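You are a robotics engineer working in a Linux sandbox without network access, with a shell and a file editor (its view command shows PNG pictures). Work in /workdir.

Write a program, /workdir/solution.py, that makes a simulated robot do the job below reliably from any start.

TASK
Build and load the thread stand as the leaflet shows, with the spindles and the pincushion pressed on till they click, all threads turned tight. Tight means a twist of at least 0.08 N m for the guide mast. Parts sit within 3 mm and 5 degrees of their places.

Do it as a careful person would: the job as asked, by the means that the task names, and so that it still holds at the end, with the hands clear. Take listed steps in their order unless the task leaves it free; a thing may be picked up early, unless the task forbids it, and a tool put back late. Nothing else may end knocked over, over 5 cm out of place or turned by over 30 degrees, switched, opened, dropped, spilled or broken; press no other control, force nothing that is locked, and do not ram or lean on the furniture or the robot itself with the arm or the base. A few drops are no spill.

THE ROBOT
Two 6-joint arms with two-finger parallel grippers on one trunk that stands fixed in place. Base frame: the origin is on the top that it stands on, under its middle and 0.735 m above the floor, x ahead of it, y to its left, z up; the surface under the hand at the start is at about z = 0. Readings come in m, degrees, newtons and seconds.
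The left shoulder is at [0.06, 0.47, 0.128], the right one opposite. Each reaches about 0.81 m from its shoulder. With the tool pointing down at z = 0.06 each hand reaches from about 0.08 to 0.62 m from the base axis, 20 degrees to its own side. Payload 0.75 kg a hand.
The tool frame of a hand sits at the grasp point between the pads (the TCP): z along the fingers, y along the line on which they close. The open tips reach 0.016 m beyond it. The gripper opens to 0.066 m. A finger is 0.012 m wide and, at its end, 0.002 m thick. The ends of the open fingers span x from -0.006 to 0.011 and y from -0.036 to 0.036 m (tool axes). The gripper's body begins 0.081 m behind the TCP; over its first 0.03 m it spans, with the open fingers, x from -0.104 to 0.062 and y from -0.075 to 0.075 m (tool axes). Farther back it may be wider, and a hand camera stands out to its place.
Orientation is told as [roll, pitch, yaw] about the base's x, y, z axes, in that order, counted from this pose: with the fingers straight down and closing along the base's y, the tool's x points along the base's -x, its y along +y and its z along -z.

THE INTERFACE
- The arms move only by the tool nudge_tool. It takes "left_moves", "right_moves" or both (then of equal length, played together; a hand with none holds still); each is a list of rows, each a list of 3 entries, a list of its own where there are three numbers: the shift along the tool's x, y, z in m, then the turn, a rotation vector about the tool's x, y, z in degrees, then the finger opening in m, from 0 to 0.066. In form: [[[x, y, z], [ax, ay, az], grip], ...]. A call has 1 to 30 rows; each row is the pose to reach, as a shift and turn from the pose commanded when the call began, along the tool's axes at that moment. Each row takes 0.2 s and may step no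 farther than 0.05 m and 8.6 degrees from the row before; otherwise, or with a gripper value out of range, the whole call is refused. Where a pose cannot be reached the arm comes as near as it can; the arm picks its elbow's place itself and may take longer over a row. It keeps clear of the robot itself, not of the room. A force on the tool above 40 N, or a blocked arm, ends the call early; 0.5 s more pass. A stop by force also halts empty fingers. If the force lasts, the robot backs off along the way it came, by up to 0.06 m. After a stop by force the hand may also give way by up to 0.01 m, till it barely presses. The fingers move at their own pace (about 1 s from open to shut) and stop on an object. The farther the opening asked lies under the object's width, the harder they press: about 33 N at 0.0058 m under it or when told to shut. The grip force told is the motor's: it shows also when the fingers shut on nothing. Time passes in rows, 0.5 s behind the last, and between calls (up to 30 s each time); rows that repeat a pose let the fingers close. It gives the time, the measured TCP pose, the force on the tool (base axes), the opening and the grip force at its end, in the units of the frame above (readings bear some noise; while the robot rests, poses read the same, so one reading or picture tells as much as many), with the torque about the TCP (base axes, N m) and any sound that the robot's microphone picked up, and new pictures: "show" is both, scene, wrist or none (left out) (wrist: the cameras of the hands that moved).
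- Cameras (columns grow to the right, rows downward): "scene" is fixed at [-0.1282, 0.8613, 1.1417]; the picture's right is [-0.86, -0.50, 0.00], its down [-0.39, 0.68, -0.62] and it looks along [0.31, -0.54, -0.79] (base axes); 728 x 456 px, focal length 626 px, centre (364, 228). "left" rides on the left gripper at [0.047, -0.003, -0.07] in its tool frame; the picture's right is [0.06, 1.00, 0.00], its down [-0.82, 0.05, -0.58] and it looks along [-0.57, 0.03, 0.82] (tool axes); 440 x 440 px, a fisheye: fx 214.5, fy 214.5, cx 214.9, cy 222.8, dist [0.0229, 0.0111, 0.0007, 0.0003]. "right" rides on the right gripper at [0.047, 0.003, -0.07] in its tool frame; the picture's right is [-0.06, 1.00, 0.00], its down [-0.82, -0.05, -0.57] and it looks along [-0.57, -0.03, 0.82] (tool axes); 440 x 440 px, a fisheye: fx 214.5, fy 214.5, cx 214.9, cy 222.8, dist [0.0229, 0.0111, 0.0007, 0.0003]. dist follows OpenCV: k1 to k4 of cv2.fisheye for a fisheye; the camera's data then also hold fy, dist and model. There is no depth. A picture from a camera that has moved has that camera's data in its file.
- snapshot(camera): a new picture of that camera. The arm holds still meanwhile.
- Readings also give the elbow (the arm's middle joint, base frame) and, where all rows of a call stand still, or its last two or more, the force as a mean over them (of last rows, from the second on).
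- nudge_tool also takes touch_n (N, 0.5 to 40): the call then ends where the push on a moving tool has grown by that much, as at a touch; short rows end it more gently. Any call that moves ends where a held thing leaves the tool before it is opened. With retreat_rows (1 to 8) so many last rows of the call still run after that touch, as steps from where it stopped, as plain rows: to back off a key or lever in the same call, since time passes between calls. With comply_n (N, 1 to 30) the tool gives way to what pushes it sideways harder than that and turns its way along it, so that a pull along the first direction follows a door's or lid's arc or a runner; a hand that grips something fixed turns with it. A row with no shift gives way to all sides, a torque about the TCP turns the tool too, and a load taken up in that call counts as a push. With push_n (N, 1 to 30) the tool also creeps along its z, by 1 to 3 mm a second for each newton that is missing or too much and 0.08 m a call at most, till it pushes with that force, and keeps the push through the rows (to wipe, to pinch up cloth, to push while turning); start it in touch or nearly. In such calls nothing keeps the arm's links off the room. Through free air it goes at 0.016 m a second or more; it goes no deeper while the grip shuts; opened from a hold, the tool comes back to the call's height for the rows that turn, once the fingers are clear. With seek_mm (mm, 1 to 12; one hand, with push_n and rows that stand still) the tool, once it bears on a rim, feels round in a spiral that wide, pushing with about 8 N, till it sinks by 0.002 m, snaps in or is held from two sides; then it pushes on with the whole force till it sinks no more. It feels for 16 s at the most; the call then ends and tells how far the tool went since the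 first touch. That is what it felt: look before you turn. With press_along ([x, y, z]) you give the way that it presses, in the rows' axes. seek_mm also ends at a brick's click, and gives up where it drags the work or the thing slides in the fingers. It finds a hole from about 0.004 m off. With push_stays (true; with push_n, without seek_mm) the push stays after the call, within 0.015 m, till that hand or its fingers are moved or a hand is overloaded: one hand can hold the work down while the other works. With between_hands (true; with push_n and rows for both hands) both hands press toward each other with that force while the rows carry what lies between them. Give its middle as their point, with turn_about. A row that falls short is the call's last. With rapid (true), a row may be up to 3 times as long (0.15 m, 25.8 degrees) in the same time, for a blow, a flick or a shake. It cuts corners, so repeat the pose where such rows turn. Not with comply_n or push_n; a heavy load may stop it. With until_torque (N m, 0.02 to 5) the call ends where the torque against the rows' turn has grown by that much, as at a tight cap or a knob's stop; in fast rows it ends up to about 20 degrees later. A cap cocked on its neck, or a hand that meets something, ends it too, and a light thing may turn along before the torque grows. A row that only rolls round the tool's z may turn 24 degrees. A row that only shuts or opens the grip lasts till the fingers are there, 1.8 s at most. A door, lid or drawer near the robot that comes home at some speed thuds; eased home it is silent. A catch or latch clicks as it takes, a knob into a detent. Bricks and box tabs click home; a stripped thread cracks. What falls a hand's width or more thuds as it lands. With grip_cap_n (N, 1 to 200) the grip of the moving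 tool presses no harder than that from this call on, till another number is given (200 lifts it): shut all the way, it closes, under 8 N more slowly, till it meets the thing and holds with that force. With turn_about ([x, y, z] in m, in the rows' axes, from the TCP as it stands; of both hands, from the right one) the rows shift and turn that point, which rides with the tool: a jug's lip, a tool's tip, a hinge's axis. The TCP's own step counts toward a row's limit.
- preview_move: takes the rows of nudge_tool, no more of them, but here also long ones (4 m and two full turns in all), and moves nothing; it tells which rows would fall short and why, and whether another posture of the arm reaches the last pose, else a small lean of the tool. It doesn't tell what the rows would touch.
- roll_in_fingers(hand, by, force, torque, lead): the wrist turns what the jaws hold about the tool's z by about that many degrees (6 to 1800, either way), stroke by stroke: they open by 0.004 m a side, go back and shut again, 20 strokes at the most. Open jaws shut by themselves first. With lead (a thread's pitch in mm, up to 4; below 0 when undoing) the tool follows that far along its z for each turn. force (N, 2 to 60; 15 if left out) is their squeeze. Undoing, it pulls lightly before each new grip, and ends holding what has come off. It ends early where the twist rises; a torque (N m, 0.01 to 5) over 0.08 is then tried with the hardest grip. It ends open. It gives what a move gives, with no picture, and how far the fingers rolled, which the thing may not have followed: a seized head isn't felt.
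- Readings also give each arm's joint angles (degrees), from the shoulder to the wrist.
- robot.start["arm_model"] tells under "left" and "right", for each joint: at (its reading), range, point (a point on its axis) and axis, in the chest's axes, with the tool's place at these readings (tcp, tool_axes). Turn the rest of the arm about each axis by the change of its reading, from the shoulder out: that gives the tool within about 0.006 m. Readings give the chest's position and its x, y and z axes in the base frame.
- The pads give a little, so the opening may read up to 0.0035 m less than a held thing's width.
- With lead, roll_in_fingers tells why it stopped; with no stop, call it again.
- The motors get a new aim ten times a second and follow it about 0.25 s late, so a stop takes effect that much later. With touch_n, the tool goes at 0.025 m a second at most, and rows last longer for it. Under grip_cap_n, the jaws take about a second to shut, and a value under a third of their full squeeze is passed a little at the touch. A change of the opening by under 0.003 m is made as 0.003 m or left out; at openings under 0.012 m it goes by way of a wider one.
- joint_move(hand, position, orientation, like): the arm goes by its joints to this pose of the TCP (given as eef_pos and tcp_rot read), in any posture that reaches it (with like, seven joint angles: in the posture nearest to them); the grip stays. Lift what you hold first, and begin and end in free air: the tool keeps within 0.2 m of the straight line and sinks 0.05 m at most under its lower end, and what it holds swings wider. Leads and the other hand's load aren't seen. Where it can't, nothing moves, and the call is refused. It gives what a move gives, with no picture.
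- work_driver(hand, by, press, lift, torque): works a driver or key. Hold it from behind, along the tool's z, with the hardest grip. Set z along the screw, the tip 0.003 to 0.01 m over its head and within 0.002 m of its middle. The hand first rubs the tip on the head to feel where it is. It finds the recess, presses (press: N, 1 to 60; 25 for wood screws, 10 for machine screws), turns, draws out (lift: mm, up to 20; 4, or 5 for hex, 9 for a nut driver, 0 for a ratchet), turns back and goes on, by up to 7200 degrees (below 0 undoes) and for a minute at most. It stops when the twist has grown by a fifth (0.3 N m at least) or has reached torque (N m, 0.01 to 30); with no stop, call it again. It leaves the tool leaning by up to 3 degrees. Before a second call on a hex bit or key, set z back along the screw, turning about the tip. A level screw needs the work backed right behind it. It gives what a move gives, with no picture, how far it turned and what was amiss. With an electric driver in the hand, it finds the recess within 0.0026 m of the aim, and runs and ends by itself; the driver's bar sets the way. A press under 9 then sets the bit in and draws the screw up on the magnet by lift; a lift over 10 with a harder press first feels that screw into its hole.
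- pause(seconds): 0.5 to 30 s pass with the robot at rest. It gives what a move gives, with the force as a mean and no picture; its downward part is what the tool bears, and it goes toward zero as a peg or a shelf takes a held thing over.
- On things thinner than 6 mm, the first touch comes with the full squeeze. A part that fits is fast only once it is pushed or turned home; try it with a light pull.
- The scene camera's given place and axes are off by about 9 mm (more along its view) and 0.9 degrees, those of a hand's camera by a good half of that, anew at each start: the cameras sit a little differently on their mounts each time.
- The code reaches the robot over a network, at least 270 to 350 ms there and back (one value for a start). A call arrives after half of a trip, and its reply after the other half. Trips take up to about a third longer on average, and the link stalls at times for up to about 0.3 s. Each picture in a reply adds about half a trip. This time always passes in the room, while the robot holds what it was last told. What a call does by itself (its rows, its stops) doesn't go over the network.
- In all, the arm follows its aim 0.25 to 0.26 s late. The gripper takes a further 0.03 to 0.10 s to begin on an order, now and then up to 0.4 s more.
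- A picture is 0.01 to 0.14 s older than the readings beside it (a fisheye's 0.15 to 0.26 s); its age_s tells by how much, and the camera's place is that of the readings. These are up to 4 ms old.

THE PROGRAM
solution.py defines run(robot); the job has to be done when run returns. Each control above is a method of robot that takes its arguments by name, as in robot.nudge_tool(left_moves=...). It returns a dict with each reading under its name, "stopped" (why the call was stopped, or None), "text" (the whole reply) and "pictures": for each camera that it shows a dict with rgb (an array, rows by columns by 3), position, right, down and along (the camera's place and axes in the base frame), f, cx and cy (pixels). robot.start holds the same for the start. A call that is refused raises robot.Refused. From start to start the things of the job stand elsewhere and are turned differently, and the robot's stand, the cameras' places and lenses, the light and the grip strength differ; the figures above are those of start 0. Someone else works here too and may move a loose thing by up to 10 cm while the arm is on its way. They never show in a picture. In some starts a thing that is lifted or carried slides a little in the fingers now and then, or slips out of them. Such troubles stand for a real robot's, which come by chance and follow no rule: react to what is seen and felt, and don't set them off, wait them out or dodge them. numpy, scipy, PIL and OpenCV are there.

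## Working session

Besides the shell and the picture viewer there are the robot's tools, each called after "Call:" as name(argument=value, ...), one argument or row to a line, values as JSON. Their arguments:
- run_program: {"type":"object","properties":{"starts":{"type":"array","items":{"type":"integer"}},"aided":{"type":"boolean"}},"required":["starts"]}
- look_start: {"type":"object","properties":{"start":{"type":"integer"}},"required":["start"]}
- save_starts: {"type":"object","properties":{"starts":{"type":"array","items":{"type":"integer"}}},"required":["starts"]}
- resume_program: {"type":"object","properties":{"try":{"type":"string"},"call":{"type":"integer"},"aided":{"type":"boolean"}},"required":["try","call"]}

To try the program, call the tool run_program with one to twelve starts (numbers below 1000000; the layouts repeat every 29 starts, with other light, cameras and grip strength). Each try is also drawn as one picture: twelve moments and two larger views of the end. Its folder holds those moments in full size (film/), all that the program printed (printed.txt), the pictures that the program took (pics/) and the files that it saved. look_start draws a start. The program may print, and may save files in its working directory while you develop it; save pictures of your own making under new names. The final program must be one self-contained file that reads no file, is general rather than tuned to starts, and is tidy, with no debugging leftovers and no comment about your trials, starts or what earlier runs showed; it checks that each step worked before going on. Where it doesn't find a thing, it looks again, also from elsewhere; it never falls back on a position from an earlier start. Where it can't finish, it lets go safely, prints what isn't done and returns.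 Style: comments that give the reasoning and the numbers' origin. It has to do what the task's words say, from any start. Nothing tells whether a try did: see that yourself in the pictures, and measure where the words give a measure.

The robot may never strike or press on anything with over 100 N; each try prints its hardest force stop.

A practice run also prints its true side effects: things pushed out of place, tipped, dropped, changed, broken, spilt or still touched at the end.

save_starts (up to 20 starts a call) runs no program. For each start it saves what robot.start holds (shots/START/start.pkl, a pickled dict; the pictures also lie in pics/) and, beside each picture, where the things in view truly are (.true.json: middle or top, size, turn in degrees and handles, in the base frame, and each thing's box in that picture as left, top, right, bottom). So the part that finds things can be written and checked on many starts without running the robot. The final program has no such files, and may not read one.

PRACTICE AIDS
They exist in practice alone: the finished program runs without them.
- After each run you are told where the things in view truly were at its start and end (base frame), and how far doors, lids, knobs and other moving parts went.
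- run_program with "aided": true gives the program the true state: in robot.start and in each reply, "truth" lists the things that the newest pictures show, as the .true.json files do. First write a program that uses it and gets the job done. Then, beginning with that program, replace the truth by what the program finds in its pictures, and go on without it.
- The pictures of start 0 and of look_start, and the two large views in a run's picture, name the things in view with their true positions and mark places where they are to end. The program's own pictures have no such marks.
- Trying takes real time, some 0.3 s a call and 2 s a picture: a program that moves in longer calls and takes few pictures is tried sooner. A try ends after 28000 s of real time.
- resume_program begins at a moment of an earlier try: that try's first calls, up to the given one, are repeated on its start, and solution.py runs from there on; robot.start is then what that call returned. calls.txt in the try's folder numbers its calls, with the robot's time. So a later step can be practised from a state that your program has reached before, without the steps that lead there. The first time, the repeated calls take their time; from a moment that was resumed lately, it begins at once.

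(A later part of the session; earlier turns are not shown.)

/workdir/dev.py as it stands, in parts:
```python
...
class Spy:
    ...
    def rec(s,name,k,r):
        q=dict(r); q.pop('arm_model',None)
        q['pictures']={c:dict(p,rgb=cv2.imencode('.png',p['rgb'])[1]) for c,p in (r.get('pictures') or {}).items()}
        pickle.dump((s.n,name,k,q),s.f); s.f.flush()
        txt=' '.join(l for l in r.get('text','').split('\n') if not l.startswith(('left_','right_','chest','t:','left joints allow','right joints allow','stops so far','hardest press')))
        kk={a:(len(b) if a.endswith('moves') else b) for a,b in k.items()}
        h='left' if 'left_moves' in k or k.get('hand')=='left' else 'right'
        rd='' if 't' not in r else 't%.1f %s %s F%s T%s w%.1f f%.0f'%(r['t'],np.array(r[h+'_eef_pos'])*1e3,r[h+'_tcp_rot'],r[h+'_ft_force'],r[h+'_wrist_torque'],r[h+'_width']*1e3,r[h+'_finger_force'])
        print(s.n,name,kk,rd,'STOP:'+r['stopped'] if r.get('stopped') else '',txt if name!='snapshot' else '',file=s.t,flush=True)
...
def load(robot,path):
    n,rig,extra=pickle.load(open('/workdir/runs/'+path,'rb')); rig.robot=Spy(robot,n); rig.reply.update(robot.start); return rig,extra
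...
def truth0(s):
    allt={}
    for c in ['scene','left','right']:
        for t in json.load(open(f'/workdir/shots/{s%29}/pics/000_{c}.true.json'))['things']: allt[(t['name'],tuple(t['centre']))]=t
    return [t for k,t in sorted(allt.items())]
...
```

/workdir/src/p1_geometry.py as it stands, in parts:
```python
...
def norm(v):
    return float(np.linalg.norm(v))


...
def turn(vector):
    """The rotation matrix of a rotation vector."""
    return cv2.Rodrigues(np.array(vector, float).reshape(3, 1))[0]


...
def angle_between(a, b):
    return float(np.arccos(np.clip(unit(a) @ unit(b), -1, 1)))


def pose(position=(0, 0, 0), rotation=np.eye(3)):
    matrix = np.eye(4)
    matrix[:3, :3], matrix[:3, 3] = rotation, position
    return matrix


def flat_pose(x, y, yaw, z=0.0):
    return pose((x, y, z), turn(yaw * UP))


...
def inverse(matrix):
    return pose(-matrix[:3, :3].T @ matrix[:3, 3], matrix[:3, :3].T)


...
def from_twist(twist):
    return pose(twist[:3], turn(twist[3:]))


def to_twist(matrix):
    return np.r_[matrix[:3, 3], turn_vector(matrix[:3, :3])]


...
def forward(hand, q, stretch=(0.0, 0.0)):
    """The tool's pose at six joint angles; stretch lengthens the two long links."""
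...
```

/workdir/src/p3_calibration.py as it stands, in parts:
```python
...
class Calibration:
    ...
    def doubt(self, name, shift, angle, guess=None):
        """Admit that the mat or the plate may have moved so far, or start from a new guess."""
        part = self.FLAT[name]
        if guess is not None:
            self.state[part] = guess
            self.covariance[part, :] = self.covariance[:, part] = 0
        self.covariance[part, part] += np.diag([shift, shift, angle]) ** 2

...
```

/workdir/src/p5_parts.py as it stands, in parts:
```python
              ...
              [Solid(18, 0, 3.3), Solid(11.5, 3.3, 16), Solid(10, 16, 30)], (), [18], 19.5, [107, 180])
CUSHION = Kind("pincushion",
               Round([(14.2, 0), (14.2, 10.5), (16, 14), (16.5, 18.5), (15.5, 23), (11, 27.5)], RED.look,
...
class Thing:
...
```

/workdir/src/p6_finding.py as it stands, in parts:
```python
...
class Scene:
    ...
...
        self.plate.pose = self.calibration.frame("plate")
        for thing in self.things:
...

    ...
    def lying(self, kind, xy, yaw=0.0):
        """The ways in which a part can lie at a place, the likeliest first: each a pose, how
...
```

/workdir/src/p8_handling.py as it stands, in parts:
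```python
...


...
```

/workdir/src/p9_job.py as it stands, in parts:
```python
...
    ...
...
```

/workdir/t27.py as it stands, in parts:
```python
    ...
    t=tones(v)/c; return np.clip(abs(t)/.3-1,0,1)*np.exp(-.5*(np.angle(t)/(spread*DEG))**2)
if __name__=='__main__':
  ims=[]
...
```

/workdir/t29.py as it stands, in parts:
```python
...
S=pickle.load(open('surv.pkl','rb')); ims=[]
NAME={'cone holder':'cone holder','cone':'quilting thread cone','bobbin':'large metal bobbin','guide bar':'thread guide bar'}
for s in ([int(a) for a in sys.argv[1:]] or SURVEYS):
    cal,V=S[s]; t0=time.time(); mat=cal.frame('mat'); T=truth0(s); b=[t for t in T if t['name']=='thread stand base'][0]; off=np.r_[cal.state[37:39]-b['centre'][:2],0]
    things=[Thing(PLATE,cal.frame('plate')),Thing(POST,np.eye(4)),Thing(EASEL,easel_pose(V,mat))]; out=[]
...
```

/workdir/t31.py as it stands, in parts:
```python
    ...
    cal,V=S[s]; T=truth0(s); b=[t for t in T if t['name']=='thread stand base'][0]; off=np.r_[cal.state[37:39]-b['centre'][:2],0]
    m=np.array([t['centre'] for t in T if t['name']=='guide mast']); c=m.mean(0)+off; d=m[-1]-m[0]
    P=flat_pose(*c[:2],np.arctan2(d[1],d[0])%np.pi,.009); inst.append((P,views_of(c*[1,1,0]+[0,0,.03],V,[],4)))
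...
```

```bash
    for left, right in itertools.product(choices["left"], choices["right"]):
        if left[0] + right[0] < best[0] and hands_apart([where @ left[2] for where in path[::3]], [where @ right[2] for where in path[::3]]):
            best = left[0] + right[0], {"left": left[1:], "right": right[1:]}
    return best


def hands_apart(lefts, rights):
    """The robot stops its hands about 0.15 m apart, and the arms must not cross."""
    for left, right in zip(lefts, rights):
        wrists = apply(left, -HAND_LENGTH * UP) - apply(right, -HAND_LENGTH * UP)
        if (norm(left[:3, 3] - right[:3, 3]) < 0.165 or norm(wrists) < 0.21 or wrists[1] < 0.08
                or Thing(HAND, right).distance(apply(left, HAND_BODY)).min() < 0.045):
            return False
    return True
'''
open('src/p7_planning.py','w').write(s)
s=open('src/p6_finding.py').read()
a=s.index('    def loose(self'); b=s.index('    def ground(self')
s=s[:a]+'''    def loose(self, kind):
        return [thing for thing in self.all(kind) if thing.carrier is not self.plate]

    def without(self, *left_out):
        return [thing for thing in self.things if thing not in left_out]

    def forget(self, thing):
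        self.things = [other for other in self.things if thing not in (other, other.carrier)]

    def update(self):
        """Move the plate to where the filter has it, and all things along with their carriers."""
        self.plate.pose = self.calibration.frame("plate")
        for thing in self.things:
            if thing.carrier is not None:
                thing.pose = thing.carrier.pose @ thing.seat

'''+s[b:]
s=s.replace('''    def identify(self, kind, views, xy, shift, yaw=0.0, spin=0.0):
        """The best of the ways in which a part can lie near xy: (merit, pose)."""
        best = (-1.0, None)
''','''    def identify(self, kind, views, xy, shift, yaw=0.0):
        """The best of the ways in which a part can lie near xy: (merit, pose)."""
        best, spin = (-1.0, None), 0 if kind.round else 2 * DEG
''').replace("xy, 0.005, yaw, 2 * DEG)]","xy, 0.005, yaw)]")
open('src/p6_finding.py','w').write(s)
s=open('src/p4_motion.py').read()
s=s.replace('''        self.arms = {hand: Arm(self, hand) for hand in SIDE}
''','''        self.arms = {hand: Arm(self, hand) for hand in SIDE}
        self.white = {hand: np.ones(3) for hand in SIDE}  # what grey looks like to each camera
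        self.sounds = []
''').replace('''        self.reply.update(reply)
        return reply
''','''        self.reply.update(reply)
        self.sounds += [str(reply["heard"])] if reply.get("heard") else []
        return reply
''').replace('''        self.calibration.locate(view)
        return view''','''        view.white = self.white[hand]
        self.calibration.locate(view)
        return view''')
open('src/p4_motion.py','w').write(s)
s=open('src/p2_edges.py').read()
s=s.replace('''            cv2.fillConvexPoly(self.free, cv2.convexHull(np.int32(np.round(self.project(local)))), 0)
''','''            hull = cv2.convexHull(np.int32(np.round(self.project(local))))
            cv2.fillConvexPoly(self.free, hull, 0)
            cv2.polylines(self.free, [hull], True, 0, 3)
''')
open('src/p2_edges.py','w').write(s)
E
cat > src/p8_handling.py <<'E'


# ----------------------------------------------------------------------------
# Looking round, taking parts and putting them down.
# ----------------------------------------------------------------------------
# For the left hand, and mirrored for the right: x, y, z in m, yaw and lean in degrees. The
# first looks lie over all that can stand on the table; the resting hand is out of the other's way.
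FIRST_LOOK = (0.27, 0.20, 0.22, 0, 25)
SURVEY = [(0.30, 0.10, 0.22, -40, 0), (0.22, 0.10, 0.21, -70, -10), (0.37, 0.12, 0.21, -15, 10),
          (0.38, 0.30, 0.22, 10, 5), (0.43, 0.43, 0.22, 20, 10), (0.28, 0.36, 0.23, -50, -15)]
REST = (0.34, 0.36, 0.26, 0, 0)
# Where to look, one after the other, for a part that the first looks don't show.
SEARCH_POINTS = [np.array([x, y, 0.02]) for x in (0.2, 0.39, 0.58) for y in (-0.45, -0.25, -0.05, 0.15, 0.33, 0.5)]
# The coloured parts come first, as they can then be left out when the pale ones are sought.
PARTS = {RACK: 1, BAR: 1, CONES[0]: 1, CONES[2]: 1, CUSHION: 1, CONES[1]: 1, BOBBINS[0]: 1, BOBBINS[2]: 1,
         BOBBINS[1]: 1, HOLDER: 3, MAST: 2, SPINDLE: 3}
GRIP_FORCE = 200  # no cap


def posture(hand, x, y, z, yaw, lean):
    return pose((x, SIDE[hand] * y, z), tool_axes(SIDE[hand] * yaw * DEG, lean * DEG))


class Handler(Rig):
    def __init__(self, robot):
        super().__init__(robot)
        self.scene = Scene(self.calibration)
        self.racked = list(RACK_SLOTS)

    # Moving.

    def other(self, arm):
        return self.arms["left" if arm.hand == "right" else "right"]

    def check(self, arm, stopped=None):
        """Raise if the last move was stopped, or if the load is no longer between the fingers."""
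        if arm.load is not None and arm.width < 0.4 * arm.load.kind.width:
            name, arm.load = arm.load.kind.name, None
            raise Trouble(f"the {name} slipped out of the {arm.hand} hand")
        if stopped:
            raise Trouble(f"the {arm.hand} hand was stopped: {stopped}")

    def travel(self, arm, goal):
        things = self.scene.things + [Thing(HAND, self.other(arm).tool)]
        self.check(arm, arm.follow(route(self.scene, arm, goal, things) + [goal]))

    def move(self, arm, goal, step):
        self.check(arm, arm.line(goal, step))

    def rest(self, arm):
        goal = posture(arm.hand, *REST)
        if norm(arm.miss(goal)) > 0.04:
            self.travel(arm, goal)

    def use(self, hand):
        self.rest(self.other(self.arms[hand]))
        return self.arms[hand]

    # Looking.

    def learn(self, view, names=("mat", "plate")):
        """Let a view improve the calibration; tells whether it shows the plate where it is taken to be."""
        loads = [Thing(arm.load.kind, arm.tool @ arm.load.in_hand) for arm in self.arms.values() if arm.load]
        self.calibration.locate(view)
        clear = masked(view, loads + [thing for thing in self.scene.things if thing.kind not in (PLATE, POST)])
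        found = self.calibration.learn(clear, names)
        if not found.any() and len(names) > 1:
            self.calibration.learn(clear, ["mat"])
        view.jitter = clear.jitter
        self.calibration.locate(view)
        self.scene.update()
        return found[-1] > 25

    def see(self, arm):
        view = self.look(arm.hand)
        view.shows_plate = self.learn(view)
        return view

    def see_point(self, point, earlier=()):
        """A view of a point by the empty hand that is best placed for it, or None."""
        options = [(*viewpoint(self.scene, hand, point, earlier), hand) for hand, arm in self.arms.items() if not arm.load]
        cost, tool, hand = min(options, key=lambda option: option[0] + 2 * norm(self.arms[option[2]].tool[:3, 3] - point))
        if not np.isfinite(cost):
            return None
        arm = self.use(hand)
        arm.grip = OPEN
        self.travel(arm, tool)
        return self.see(arm)

    def survey(self):
        """Calibrate both arms, and find the mat, the base and the easel."""
        views = []
        self.move(self.arms["right"], posture("right", *REST), 0.04)
        for hand, arm in self.arms.items():
            for yaw in (0, -25, 25):  # the fingers have to stand out against what lies behind them
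                self.move(arm, posture(hand, *FIRST_LOOK) @ pose(rotation=about_z(yaw * DEG)), 0.04)
                fingers = []
                for opening in (0.025, 0.045, OPEN):
                    arm.set_grip(opening)
                    fingers.append(self.look(hand))
                if self.calibration.learn_mount(fingers):
                    break
            views.append(fingers[-1])
            for numbers in SURVEY:
                self.move(arm, posture(hand, *numbers), 0.04)
                views.append(self.look(hand))
            self.move(arm, posture(hand, *REST), 0.04)
        self.orient(views)
        return views

    def orient(self, views):
        guess = best_rectangle(from_above(views, MAT_TOP, darkness)[0], MAT_HALF, 0.05, DEG * np.arange(-99, -80, 3))
        self.calibration.doubt("mat", 0.02, 0.03, guess)
        if sum(self.learn(view, ["mat"]) for view in views) < len(views) / 2:
            raise Trouble("the mat isn't found")
        # The mat is grey, so it tells each camera's colour cast.
        grid = apply(self.scene.mat, np.mgrid[-1:1:20j, -1:1:20j, 0:1].reshape(3, -1).T * np.r_[MAT_HALF, 0])
        for view in views:
            self.calibration.locate(view)
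        for hand, white in self.white.items():
            greys = np.vstack([view.colours(view.pixels(grid))[view.shows(view.pixels(grid))] for view in views if view.hand == hand])
            white[:] = np.median(greys / (greys.mean(1, keepdims=True) + 1e-3), 0)
        self.scene.things += [Thing(EASEL, easel_pose(views, self.scene.mat)), self.scene.plate]
        self.find_plate(views)

    def find_plate(self, views):
        self.scene.find_plate(views)
        self.scene.update()
        if sum(self.learn(view) for view in views) < 2:
            raise Trouble("the base isn't found")
        for view in views:
            self.calibration.locate(view)

    def missing(self, kind):
        return PARTS[kind] - len(self.scene.all(kind)) - sum(bool(arm.load and arm.load.kind is kind) for arm in self.arms.values())

    def take_stock(self, views):
        """Enter the missing parts that the views show; gives places where others may be."""
        hints = []
        for kind in PARTS:
            for merit, where in self.scene.find(kind, views, self.missing(kind)) if self.missing(kind) > 0 else ():
                thing = Thing(kind, where)
                self.note("found", kind.name, thing.middle / MM, "tilt %.0f merit %.2f" % (thing.tilt / DEG, merit))
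                if merit < SURE:
                    hints += [thing.middle] * bool(merit > 0.6 * SURE)
                    continue
                self.scene.things.append(thing)
                for post_kind, x in self.racked if kind is RACK else ():
                    self.scene.things.append(Thing(post_kind, None))
                    self.scene.things[-1].carrier, self.scene.things[-1].seat = thing, pose((x, 0, RACK_FLOOR))
                self.scene.update()
        return hints

    def search(self, views=(), near=None):
        """Look round till all parts are known: first near where one was lost, then at what
        might be one, then all over the table, where the least has been seen first."""
        views, points, tried = list(views), list(SEARCH_POINTS), []
        hints = self.take_stock(views) if views else [near * [1, 1, 0] + 0.02 * UP] * (near is not None)
        while any(self.missing(kind) > 0 for kind in PARTS) and points:
            hints = [hint for hint in hints if sum(norm(hint - other) < 0.03 for other in tried) < 1]
            if near is None:
                points.sort(key=lambda point: -min([norm((view.camera[:3, 3] - point)[:2]) for view in views], default=0) - point[0] - self.search_bias(point))
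            else:
                points.sort(key=lambda point: norm(point - near))
            tried.append(hints[0] if hints and len(tried) < 2 * (len(SEARCH_POINTS) - len(points)) + 3 else points.pop(0))
            view = self.see_point(tried[-1], views)
            if view is not None:
                views.append(view)
                hints = self.take_stock(views)

    def search_bias(self, point):
        """The parts of a kind lie together: the pale ones to the left, the coloured to the right."""
        return 0.5 * any(self.missing(kind) > 0 and (point[1] > 0.1) == (kind in (HOLDER, BAR, RACK)) for kind in PARTS)

    def sight(self, arm, thing, views):
        """Look at a loose part from where the hand is and correct its pose; raise if it is gone."""
        views.append(self.see(arm))
        anchor = thing.carrier or thing
        near = views_of(anchor.middle if anchor is thing else thing.middle, views, self.scene.without(thing, anchor))
        if anchor is not thing:
            near = [masked(view, [post for post in self.scene.things if post.carrier is anchor]) for view in views]
        tilt = 0.5 * DEG if anchor.tilt < 3 * DEG else 4 * DEG
        where, merit = fit_pose(anchor.kind, near, anchor.pose, 0.003, 0.0007 + 0.02 * tilt, tilt, 0 if anchor.kind.round else 1.5 * DEG)
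        if merit < 0.8:
            merit, where = max((merit + 0.03, where), self.scene.identify(anchor.kind, near, anchor.middle[:2], 0.005, yaw_of(anchor.pose)),
                               key=lambda entry: entry[0])
        self.note("sight", anchor.kind.name, (apply(where, anchor.kind.middle) - anchor.middle) / MM, "tilt %.0f merit %.2f" % (angle_between(where[:3, 2], UP) / DEG, merit))
        if merit < SURE:
            self.scene.forget(anchor)
            raise Trouble(f"the {anchor.kind.name} is no longer where it was")
        anchor.pose = where
        self.scene.update()

    def sight_load(self, arm, view, slack=1.0):
        """Correct the pose of a part in the hand. The pads fix where it is between them, but it
        can shift along them and swing about the line on which they close."""
        load, pad = arm.load, pose(PAD)
        spread = np.r_[slack * 0.002, 0.0004, slack * 0.002, 0.7 * DEG, slack * 3 * DEG, 0 if load.kind.round else 0.7 * DEG]
        camera = inverse(self.calibration.camera_in_tool(arm.hand))

        def in_hand(z):
            return pad @ from_twist(spread * z) @ inverse(pad) @ load.in_hand

        fit = fit_outlines([(view, load.kind.outline)], lambda z: [camera @ in_hand(z)], 6)
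        self.note("in hand", load.kind.name, spread * fit.z * [1e3, 1e3, 1e3, 57, 57, 57], fit.found, fit.seen)
        if DEBUG: DEBUG("picture", view, view.tool @ in_hand(fit.z), load.kind)
        if fit.found[0] > 0.45 * fit.seen[0]:
            load.in_hand = in_hand(fit.z)
        elif slack < 3:
            self.sight_load(arm, view, 3.0)

    # Taking and putting down.

    def pick(self, move):
        arm, thing, kind, views = self.use(move.hand), move.thing, move.thing.kind, []
        tool = pick_station(self.scene, arm.hand, thing, move.hold)[1]
        arm.grip, rise, planned = pick_opening(thing), pick_rise(thing), tool
        self.travel(arm, shifted(tool, rise * UP))
        for height, step in ((0.022, 0.009), (0.0, 0.004)):
            self.sight(arm, thing, views)
            tool = turned_like(kind, thing.pose, move.hold, tool)
            if norm(tool[:3, 3] - planned[:3, 3]) > 0.012 or norm(to_twist(inverse(tool) @ planned)[3:]) > 12 * DEG:
                self.move(arm, shifted(planned, rise * UP), 0.012)
                raise Trouble(f"the {kind.name} lies otherwise than it seemed")
            self.move(arm, shifted(tool, height * UP), step)
        miss = arm.miss(tool, PAD)
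        if norm(miss[:2]) > 0.0025 or miss[2] < -0.0015:
            self.move(arm, tool, 0.004)
        self.note("pick", kind.name, arm.hand, miss / MM, arm.miss(tool, PAD) / MM, "lean %.0f" % (angle_between(tool[:3, 2], -UP) / DEG))
        if norm(arm.miss(tool, PAD)) < 0.005:
            self.close(arm)
        if not -0.0035 < arm.width - kind.width < 0.004:
            width = arm.width
            self.let_go(arm, pick_opening(thing), rise)
            raise Trouble(f"the fingers met {width / MM:.0f} mm instead of the {kind.name}")
        # The pads have drawn the part to their middle and its axis into their plane.
        in_hand = inverse(arm.tool) @ thing.pose
        grip = apply(in_hand, apply(move.hold, PAD) * UP)
        rotation = turn_onto(in_hand[:3, 2], in_hand[:3, 2] * [1, 0, 1]) @ in_hand[:3, :3]
        if not kind.round:
            rotation = turn_onto(rotation[:, 1], np.sign(rotation[1, 1]) * EY) @ rotation
        thing.in_hand = pose(grip * [1, 0, 1], rotation) @ pose(-apply(move.hold, PAD) * UP)
        if thing.carrier is not None and thing.carrier.kind is RACK:
            self.racked.remove((kind, thing.seat[0, 3]))
        thing.carrier, arm.load = None, thing
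        self.scene.forget(thing)
        self.move(arm, shifted(arm.tool, rise * UP), 0.008)
        self.sight_load(arm, self.see(arm))
        return arm

    def close(self, arm):
        arm.set_grip(0)

    def let_go(self, arm, opening, rise):
        """Open the fingers where they are and draw the hand up."""
        arm.relax()
        arm.set_grip(opening)
        thing, arm.load = arm.load, None
        if thing is not None:
            thing.pose = arm.tool @ thing.in_hand
            self.scene.things.append(thing)
        self.move(arm, shifted(arm.tool, rise * UP), 0.008)

    def carry(self, arm, goal):
        """Bring the load over its goal; gives the tool's pose at the goal."""
        cost, tool = place_station(self.scene, arm.hand, arm.load, inverse(arm.load.in_hand), goal)
        if not np.isfinite(cost):
            raise Trouble(f"the {arm.load.kind.name} is held so that it can't be put in its place")
        self.travel(arm, shifted(tool, goal.rise * UP))
        return tool

    def put_down(self, arm, goal):
        thing = arm.load
        tool = self.carry(arm, goal)
        for height, step in ((0.015, 0.009), (-0.0015, 0.003)):
            self.sight_load(arm, self.see(arm))
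            where = self.scene.rested(thing.kind, apply(goal.where, thing.kind.middle)[:2], goal.where[:3, :3])
            tool = turned_like(thing.kind, where, inverse(thing.in_hand), tool)
            self.move(arm, shifted(tool, height * UP), step)
        self.note("put down", thing.kind.name, arm.miss(tool) / MM)
        self.let_go(arm, pick_opening(thing), goal.rise)
        thing.pose = self.scene.rested(thing.kind, thing.middle[:2], goal.where[:3, :3])
        self.sight(arm, thing, [])

    def set_aside(self, thing, hand, keep_out=()):
        """Put a part upright, or nearer to that, where this hand can take it well."""
        moves = []
        for hands in ({hand}, set(SIDE)):
            if not moves or moves[0].cost > 5:
                moves.append(best_move(self.scene, thing, *free_spots(self.scene, thing, hands, keep_out)))
        move = min(moves, key=lambda move: move.cost)
        if move is NO_MOVE:
            raise Trouble(f"no hand can move the {thing.kind.name}")
        self.note("aside", thing.kind.name, move.hand, thing.middle / MM, move.goal.where[:3, 3] / MM, "%.1f" % move.cost)
        self.put_down(self.pick(move), move.goal)

    def note(self, *words):
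        self.robot.note(*words)
E
cat > src/p9_job.py <<'E'


# ----------------------------------------------------------------------------
# The job, in the leaflet's order.
# ----------------------------------------------------------------------------
# place: where the part's foot ends on the plate; entry: how far over that it first meets what
# it goes on; dip: how much deeper it is then pushed, to feel if it slides on; catch: how far
# off it may be for that, from the bores' clearance and the chamfers.
Step = namedtuple("Step", "kind place entry dip catch")
SPINDLE_DEPTH, SPINDLE_HEIGHT, MAST_SHOULDER = 0.010, 0.080, 0.136
STEPS = ([Step(MAST, stud, 0.009, 0.005, 0.0009) for stud in STUDS]
         + [Step(CUSHION, PEG, 0.009, 0.005, 0.0009)]
         + [Step(SPINDLE, hole - SPINDLE_DEPTH * UP, SPINDLE_DEPTH, 0.006, 0.0009) for hole in HOLES]
         + [Step(HOLDER, hole, SPINDLE_HEIGHT, 0.009, 0.0012) for hole in HOLES]
         + [Step(cone, hole + 0.003 * UP, SPINDLE_HEIGHT - 0.003, 0.012, 0.004) for cone, hole in zip(CONES, HOLES)]
         + [Step(bobbin, pin, 0.016, 0.007, 0.0009) for bobbin, pin in zip(BOBBINS, PINS)]
         + [Step(BAR, np.mean(STUDS, 0) + MAST_SHOULDER * UP, 0.013, 0.012, 0.0012)])
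ATTEMPTS, PECKS = 8, 10
TIGHT = 0.15  # N m; the task asks for 0.08, and the reading is good to some hundredths
THREAD_PITCH = 1.0  # mm; the studs are M6


class Builder(Handler):
    def __init__(self, robot):
        super().__init__(robot)
        self.done = {}  # the number of each finished step, and its part

    def goal(self, step):
        return Goal(self.scene.plate.pose @ pose(step.place), step.entry + 0.035, FINE_SPAN)

    # The base.

    def sight_plate(self, arm):
        """A view that shows the base where it is taken to be; raise if it has gone."""
        view = self.see(arm)
        if not view.shows_plate:
            self.calibration.doubt("plate", 0.008, 0.05)
            if not self.learn(view):
                self.plate_lost = True
                raise Trouble("the base is no longer where it was")
        return view

    plate_lost = False

    def seek_plate(self):
        views = []
        for offset in ((0, 0.08), (0, -0.08), (0.1, 0), (0, 0.2), (0, -0.2), (-0.1, 0)):
            view = self.see_point(self.scene.plate.middle + [*offset, 0], views)
            views += [view] * (view is not None)
            if len(views) >= 3:
                with contextlib.suppress(Trouble):
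                    self.find_plate(views)
                    self.plate_lost = False
                    return
        raise Trouble("the base isn't found")

    def arrange_plate(self):
        """Slide the base, with the way cleared first, till the left hand reaches both studs."""
        for _ in range(12):
            if awkwardness(self.scene, self.scene.plate.pose) < 1:
                return
            slide = best_slide(self.scene)
            self.note("slide to", slide.path[-1][:2, 3] / MM, yaw_of(slide.path[-1]) / DEG, [t.kind.name for t in slide.blockers], awkwardness(self.scene, slide.path[-1]))
            for thing in slide.blockers:
                self.set_aside(thing, "left", [Thing(PLATE, where) for where in slide.path])
            self.slide(slide)
        raise Trouble("the base doesn't stay where it is slid to")

    def slide(self, slide):
        plate = self.scene.plate
        for hand, (width, hold) in slide.grips.items():
            arm = self.use(hand) if hand == "left" else self.arms[hand]
            arm.grip = width + PICK_GAP
            self.travel(arm, shifted(plate.pose @ hold, 0.06 * UP))
            for height, step in ((0.018, 0.009), (0.0, 0.004)):
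                self.sight_plate(arm)
                self.move(arm, shifted(plate.pose @ hold, height * UP), step)
            self.note("handle", hand, arm.miss(plate.pose @ hold) / MM)
        for hand, (width, _) in slide.grips.items():
            self.arms[hand].set_grip(0)
        held = all(self.arms[hand].width > 0.4 * width for hand, (width, _) in slide.grips.items())
        if held:
            start, end = plate.pose, slide.path[-1]
            count = 2 + int(norm(end[:3, 3] - start[:3, 3]) / 0.006 + abs(wrap(yaw_of(end) - yaw_of(start))) / (2.5 * DEG))
            holds = {hand: inverse(start) @ arm.tool for hand, arm in self.arms.items()}
            self.follow({hand: [where @ hold for where in plate_path(start, end, count)[1:] + [end]] for hand, hold in holds.items()})
            # The two hands tell where the base has got to.
            before, after = (np.array([apply(where, PAD) for where in tools])[:, :2]
                             for tools in (holds.values(), [arm.tool for arm in self.arms.values()]))
            yaw = np.angle(complex(*(after[0] - after[1])) / complex(*(before[0] - before[1])))
            self.calibration.doubt("plate", 0.005, 0.05, (*(after.mean(0) - about_z(yaw)[:2, :2] @ before.mean(0)), yaw))
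            self.scene.update()
        for hand, (width, _) in slide.grips.items():
            self.let_go(self.arms[hand], width + PICK_GAP, 0.06)
        for arm in self.arms.values():
            self.sight_plate(arm)
        self.note("slid", plate.pose[:2, 3] / MM, yaw_of(plate.pose) / DEG, held)

    # Mounting a part.

    def fetch(self, step):
        """Take a part for this step in a hold in which it can be mounted; one that no hand can
        take so is first set down upright, or handed on by way of the table."""
        for hops in range(5):
            things = self.scene.loose(step.kind)
            if not things:
                raise Trouble(f"no {step.kind.name} is found")
            move = min((best_move(self.scene, thing, [self.goal(step)]) for thing in things), key=lambda move: move.cost)
            self.note("fetch", step.kind.name, move.hand, "%.1f" % move.cost)
            if move.cost < 6 + 3 * hops:
                return self.pick(move)
            hand = min(SIDE, key=lambda hand: norm(self.goal(step).where[:3, 3] - SHOULDER[hand]))
            self.set_aside(min(things, key=lambda thing: thing.tilt), hand)
        raise Trouble(f"no hand can bring the {step.kind.name} to its place")

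    def thread_on(self, arm, step, tool):
        """Lower the load onto its stud, hole or pin. The pictures place it within a millimetre or
        so; each peck that meets a rim rules out the errors for which it would have gone in."""
        kind, rng = step.kind, np.random.default_rng(0)
        errors = rng.standard_normal((1500, 3)) * [0.0007, 0.0007, 0 if kind.round else 0.25 * DEG]
        errors[::5] *= 2.8
        errors[0], weights = 0, np.ones(len(errors))

        def chance(aim):
            ends = [aim - errors + [0, 1, 0] * (x * (aim - errors)[:, 2:]) for x in ((0,) if kind.round else (-0.11, 0.11))]
            return np.prod([np.exp(-(np.hypot(*end[:, :2].T) / step.catch) ** 4) for end in ends], 0)

        def aimed(aim, height):
            where = self.goal(step).where @ flat_pose(*aim, height)
            return turned_like(kind, where, inverse(arm.load.in_hand), tool)

        def offset():
            where = inverse(self.goal(step).where) @ arm.tool @ arm.load.in_hand
            return np.r_[where[:2, 3], wrap(2 * yaw_of(where)) / 2 * (not kind.round)], where[2, 3]

        aim = errors[0]
        for peck in range(PECKS):
            self.move(arm, aimed(aim, step.entry + 0.02), 0.005)
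            self.sight_load(arm, self.sight_plate(arm))
            for height in (0.011, 0.003):
                self.move(arm, aimed(aim, step.entry + height), 0.004)
            before = offset()[0]
            self.check(arm, arm.follow(between(arm.tool, aimed(aim, step.entry - step.dip), 0.002)))
            reached, height = offset()
            self.note("peck", kind.name, "aim", aim * [1e3, 1e3, 57], "before", before * [1e3, 1e3, 57], "at", reached * [1e3, 1e3, 57], "sunk %.1f" % ((step.entry - height) / MM))
            if height < step.entry - step.dip * (0.5 if kind.round else 0.7):
                return aimed(reached, 0.0)
            self.check(arm, arm.follow(between(aimed(aim, step.entry - step.dip), aimed(aim, step.entry + 0.008), 0.005), touching=True))
            weights *= 1 - 0.85 * chance(reached)
            aim = max(errors[:300], key=lambda aim: chance(aim) @ weights)
        raise Trouble(f"the {kind.name} doesn't go on")

    def screw(self, arm):
        """Turn the mast till it is tight; a second try then has to stop at once."""
        tight = 0
        for _ in range(8):
            reply = self.call("roll_in_fingers", hand=arm.hand, by=360 if tight else 900, lead=THREAD_PITCH, torque=TIGHT)
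            self.note("screw", reply.get("fingers rolled"), reply["stopped"])
            arm.sent, arm.grip = None, OPEN
            stopped = reply["stopped"] or ""
            tight = tight + 1 if "twist" in stopped else 0
            if tight == 2:
                return
            if stopped and not tight:
                break
        raise Trouble("the mast doesn't get tight")

    def clicked(self):
        return any("snap" in sound or "click" in sound for sound in self.sounds)

    def press(self, arm, forces):
        """Push straight down ever harder till it clicks, or till the hand sinks with no click."""
        top = arm.tool[2, 3]
        for force in forces:
            if self.clicked() or arm.tool[2, 3] < top - 0.008:
                break
            reply = arm.hold_still(5, push_n=force, press_along=list(-arm.tool[2, :3]))
            self.note("press", force, "%.1f" % ((top - arm.tool[2, 3]) / MM), self.sounds, reply["stopped"])

    def press_on_top(self, arm, thing):
        """Press with the shut fingertips, as a part that needs more than their friction slides in them."""
        top = pose(apply(thing.pose, 2 * thing.kind.middle))
        tools = [tool for lean in (0, 15, -15) for tool in spun(thing.kind, top) @ holding(0, lean * DEG, np.array([0.003, 0, 0.016]))]
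        cost, index = best_station(self.scene, arm.hand, tools, 0.0, 0.04, self.scene.without(thing), limit=FINE_SPAN)
        if np.isfinite(cost):
            self.travel(arm, shifted(tools[index], 0.04 * UP))
            arm.set_grip(0)
            for height in (0.015, 0.007, -0.002):
                self.move(arm, shifted(tools[index], height * UP), 0.004)
            self.press(arm, (10, 16, 22, 28, 34))
            arm.relax()
            self.move(arm, shifted(arm.tool, 0.04 * UP), 0.008)

    def seated(self, thing, views):
        """Whether the views show a part in its seat."""
        near = views_of(thing.middle, views, self.scene.without(thing))
        where, merit = fit_pose(thing.kind, near, thing.pose, 0.0007, 0.002, 0.7 * DEG, 0 if thing.kind.round else 0.3 * DEG)
        self.note("seated", thing.kind.name, (where[:3, 3] - thing.pose[:3, 3]) / MM, "%.2f" % merit)
        if DEBUG and near: DEBUG("picture", near[0], where, thing.kind)
        return merit > 0.4 and norm(where[:3, 3] - thing.pose[:3, 3]) < 0.003

    def mount(self, step):
        arm = next((arm for arm in self.arms.values() if arm.load), None) or self.fetch(step)
        thing, kind = arm.load, step.kind
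        self.sounds.clear()
        tool = self.thread_on(arm, step, self.carry(arm, self.goal(step)))
        if kind is not MAST:
            self.move(arm, shifted(tool, -0.002 * UP), 0.005)
        self.note("down", kind.name, arm.miss(tool) / MM, arm.force, self.sounds)
        if kind in (CUSHION, SPINDLE):
            self.press(arm, (6, 10, 15, 20, 26))
        thing.carrier, thing.seat = self.scene.plate, pose(step.place)
        if kind is MAST:
            arm.relax()
            arm.load = None
            self.scene.things.append(thing)
            self.screw(arm)
            self.calibration.doubt("plate", 0.004, 0.03)
            self.move(arm, shifted(arm.tool, 0.055 * UP), 0.008)
        else:
            self.let_go(arm, kind.width + RELEASE_GAP, 0.06)
            self.calibration.doubt("plate", 0.001, 0.005)
        self.scene.update()
        views = [self.sight_plate(arm)]
        if kind in (CUSHION, SPINDLE) and not self.clicked():
            self.press_on_top(arm, thing)
        self.seated(thing, views)
        return thing

    def recover(self):
        for arm in self.arms.values():
            if arm.load is None and arm.tool[2, 3] < 0.1:
                self.let_go(arm, max(arm.width, 0.02), 0.05)
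        if self.plate_lost:
            self.seek_plate()
        near = min((arm.tool[:3, 3] for arm in self.arms.values()), key=lambda point: point[2])
        self.search(near=near)

    def build(self):
        for number, step in enumerate(STEPS):
            for attempt in range(ATTEMPTS):
                if number in self.done:
                    break
                try:
                    if attempt:
                        self.recover()
                    if step.kind is MAST:
                        self.arrange_plate()
                    self.done[number] = self.mount(step)
                    if DEBUG: DEBUG("step", self, number)
                except Trouble as trouble:
                    print(f"{step.kind.name}: {trouble}")
                    self.note("TROUBLE", trouble)
                    if DEBUG: DEBUG("trouble", self, number)
            if number not in self.done:
                raise Trouble(f"the {step.kind.name} isn't mounted")
        for arm in self.arms.values():
            self.rest(arm)
E
sed -i 's/^import copy/import contextlib\nimport copy/' src/p1_geometry.py
python3 -c "from dev import *; print(len(bulk(.03).points))"
```

```text
720
```

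```bash
cd /workdir
cat > dry.py <<'E'
from dev import *
import dev
dev.PLAY=np.zeros(6); Arm.command=lambda s,j,sl:forward(s.hand,j)
F=pickle.load(open('/workdir/found.pkl','rb'))
class Fake:
    def __init__(s,n):
        s.start=pickle.load(open(f'/workdir/shots/{n}/start.pkl','rb')); s.T={h:posture(h,*REST) for h in SIDE}; s.w={h:.066 for h in SIDE}; s.rows=0; s.calls=0; s.log=[]; s.held={}
        s.start.update(s.reply())
    def reply(s):
        r={'stopped':None}
        for h,T in s.T.items(): r.update({h+'_eef_pos':T[:3,3],h+'_tcp_rot':Rotation.from_matrix(T[:3,:3]@TOOL_DOWN).as_euler('xyz',True),h+'_width':s.w[h],h+'_ft_force':[0,0,0]})
        return r
    def nudge_tool(s,**k):
        s.calls+=1
        for h in SIDE:
            R=k.get(h+'_moves')
            if R:
                P=[np.eye(4)]+[from_twist(np.r_[r[0],np.array(r[1])*DEG]) for r in R]; s.rows+=len(R)
                for a,b in zip(P,P[1:]):
                    t=to_twist(inverse(a)@b); assert norm(t[:3])<.05 and norm(t[3:])<8.6*DEG,t
                s.T[h]=s.T[h]@P[-1]; s.w[h]=max(R[-1][2],s.held.get(h,.005))
        return dict(s.reply(),heard='snap' if 'push_n' in k else None)
    def roll_in_fingers(s,**k): s.w[k['hand']]=.066; return dict(s.reply(),stopped='twist')
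    def note(s,*a):
        s.log.append(a)
        if os.environ.get('V') and a[0] in os.environ['V'].split(','): print('   ',*a)
class Dry(Builder):
    def see(s,arm): return None
    def sight(s,*a): pass
    def sight_load(s,*a): pass
    def sight_plate(s,*a): pass
    def seated(s,*a): return True
    def pick(s,m): s.robot.held[m.hand]=m.thing.kind.width; return Builder.pick(s,m)
    def let_go(s,arm,*a): s.robot.held.pop(arm.hand,0); return Builder.let_go(s,arm,*a)
    def recover(s): raise RuntimeError('trouble')
def setup(n):
    b=Dry(Fake(n)); T=truth0(n); sc=b.scene; cal=b.calibration; by=lambda k:[t for t in T if t['name']==k]
    m=np.array([t['centre'] for t in by('guide mast')]); my=.05 if m[:,1].max()>.39 else 0 if m[:,1].max()>.34 else -.05
    cal.doubt('mat',.01,.01,(.38,my,-np.pi/2)); p=by('thread stand base')[0]; cal.doubt('plate',.01,.01,(*p['centre'][:2],p['yaw']*DEG))
    sc.things+=[Thing(EASEL,sc.mat@pose((0,MAT_HALF[1]+.029,-MAT_TOP),turn(-30*DEG*EX))@pose((.02,0,0))),sc.plate]; sc.update()
    def add(k,t):
        H=list(sc.lying(k,t['centre'][:2],t.get('yaw',0)*DEG)); sc.things.append(Thing(k,min(H,key=lambda h:abs(angle_between(h[0][:3,2],UP)/DEG-t['tilt']))[0]))
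    for t in by('cone holder'): add(HOLDER,t)
    rng=np.random.default_rng(n)
    for K,name in((CONES,'quilting thread cone'),(BOBBINS,'large metal bobbin')):
        for i,t in zip(rng.permutation(3),by(name)): add(K[i],t)
    add(BAR,by('thread guide bar')[0])
    if n in F: sc.things.append(Thing(CUSHION,dict(F[n])['pincushion']))
    else: add(CUSHION,dict(centre=(.159,.078),tilt=180) if n==18 else dict(centre=(.265,-.2),tilt=0))
    R=Thing(RACK,flat_pose(*m.mean(0)[:2],np.pi/2,MAT_TOP)); sc.things.append(R)
    for k,x in RACK_SLOTS: t=Thing(k,None); t.carrier,t.seat=R,pose((x,0,RACK_FLOOR)); sc.things.append(t)
    sc.update(); return b
if __name__=='__main__':
  for n in map(int,sys.argv[1:]):
    t0=time.time(); b=setup(n)
    try: b.build(); res='ok'
    except RuntimeError: res='FAIL at %d'%len(b.done)
    L=b.robot.log
    print(n,res,'%.0fs'%(time.time()-t0),'calls',b.robot.calls,'rows',b.robot.rows,'|',*[' %s %.0f %s %.1f;'%(a[1].round(),a[2],[x[:4] for x in a[3]],a[4]) for a in L if a[0]=='slide to'],'aside',' '.join(''.join(w[:2] for w in a[1].split())+a[2][0]+a[5] for a in L if a[0]=='aside'),'| cost',' '.join(a[2][0]+a[3] for a in L if a[0]=='fetch' and a[2]),flush=True)
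E
V="slide to,aside,fetch,pick" timeout 550 python3 dry.py 4 2>&1 | tail -70 | cut -c1-250
```

```text
    slide to [300. 160.] -104.99999999999999 ['cone holder'] 0.1787834932973092
    aside cone holder left [368. 234.  24.] [380. 420.   9.] 0.7
    pick cone holder left [ 0.  0. -0.] [ 0.  0. -0.] lean 0
    fetch mast left 0.0
    pick mast left [ 0. -0. -0.] [ 0. -0. -0.] lean 0
    fetch mast left 0.9
    pick mast left [-0.  0.  0.] [-0.  0.  0.] lean 0
    fetch pincushion right 0.6
    pick pincushion right [ 0. -0. -0.] [ 0. -0. -0.] lean 20
    fetch spindle left 0.1
    pick spindle left [ 0.  0. -0.] [ 0.  0. -0.] lean 0
    fetch spindle left 0.0
    pick spindle left [-0.  0.  0.] [-0.  0.  0.] lean 0
    fetch spindle left 0.3
    pick spindle left [-0. -0.  0.] [-0. -0.  0.] lean 0
    fetch cone holder left 0.3
    pick cone holder left [ 0.  0. -0.] [ 0.  0. -0.] lean 0
    fetch cone holder left 0.2
    pick cone holder left [0. 0. 0.] [0. 0. 0.] lean 0
    fetch cone holder left 0.4
    pick cone holder left [ 0. -0. -0.] [ 0. -0. -0.] lean 10
    fetch blue cone None inf
    aside blue cone right [ 432.  -340.    45.5] [160. -20.   0.] 1.0
    pick blue cone right [0. 0. 0.] [0. 0. 0.] lean 0
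    fetch blue cone left 0.2
    pick blue cone left [-0.  0.  0.] [-0.  0.  0.] lean 10
    fetch beige cone None inf
    aside beige cone right [ 446.  -465.    36.5] [160. -20.   0.] 1.2
    pick beige cone right [-0.  0.  0.] [-0.  0.  0.] lean 0
    fetch beige cone left 0.1
    pick beige cone left [-0.  0.  0.] [-0.  0.  0.] lean 10
    fetch pink cone left 2.3
    pick pink cone left [ 0. -0. -0.] [ 0. -0. -0.] lean 40
    fetch blue bobbin None inf
    aside blue bobbin right [ 347.  -378.    14.5] [140.   0.   0.] 2.5
    pick blue bobbin right [ 0. -0.  0.] [ 0. -0.  0.] lean 0
    fetch blue bobbin left 1.7
    pick blue bobbin left [-0.  0.  0.] [-0.  0.  0.] lean 0
    fetch beige bobbin right 6.9
    aside beige bobbin right [ 348.  -218.    14.5] [140.   0.   0.] 2.3
    pick beige bobbin right [ 0. -0.  0.] [ 0. -0.  0.] lean 0
    fetch beige bobbin left 1.7
    pick beige bobbin left [ 0.  0. -0.] [ 0.  0. -0.] lean 0
    fetch pink bobbin left 5.2
    pick pink bobbin left [0. 0. 0.] [0. 0. 0.] lean 30
    fetch guide bar left 1.4
    pick guide bar left [-0.  0.  0.] [-0.  0.  0.] lean 0
4 ok 40s calls 316 rows 2752 |  [300. 160.] -105 ['cone'] 0.2; aside cohol0.7 blcor1.0 becor1.2 blbor2.5 bebor2.3 | cost l0.0 l0.9 r0.6 l0.1 l0.0 l0.3 l0.3 l0.2 l0.4 l0.2 l0.1 l2.3 l1.7 r6.9 l1.7 l5.2 l1.4
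```

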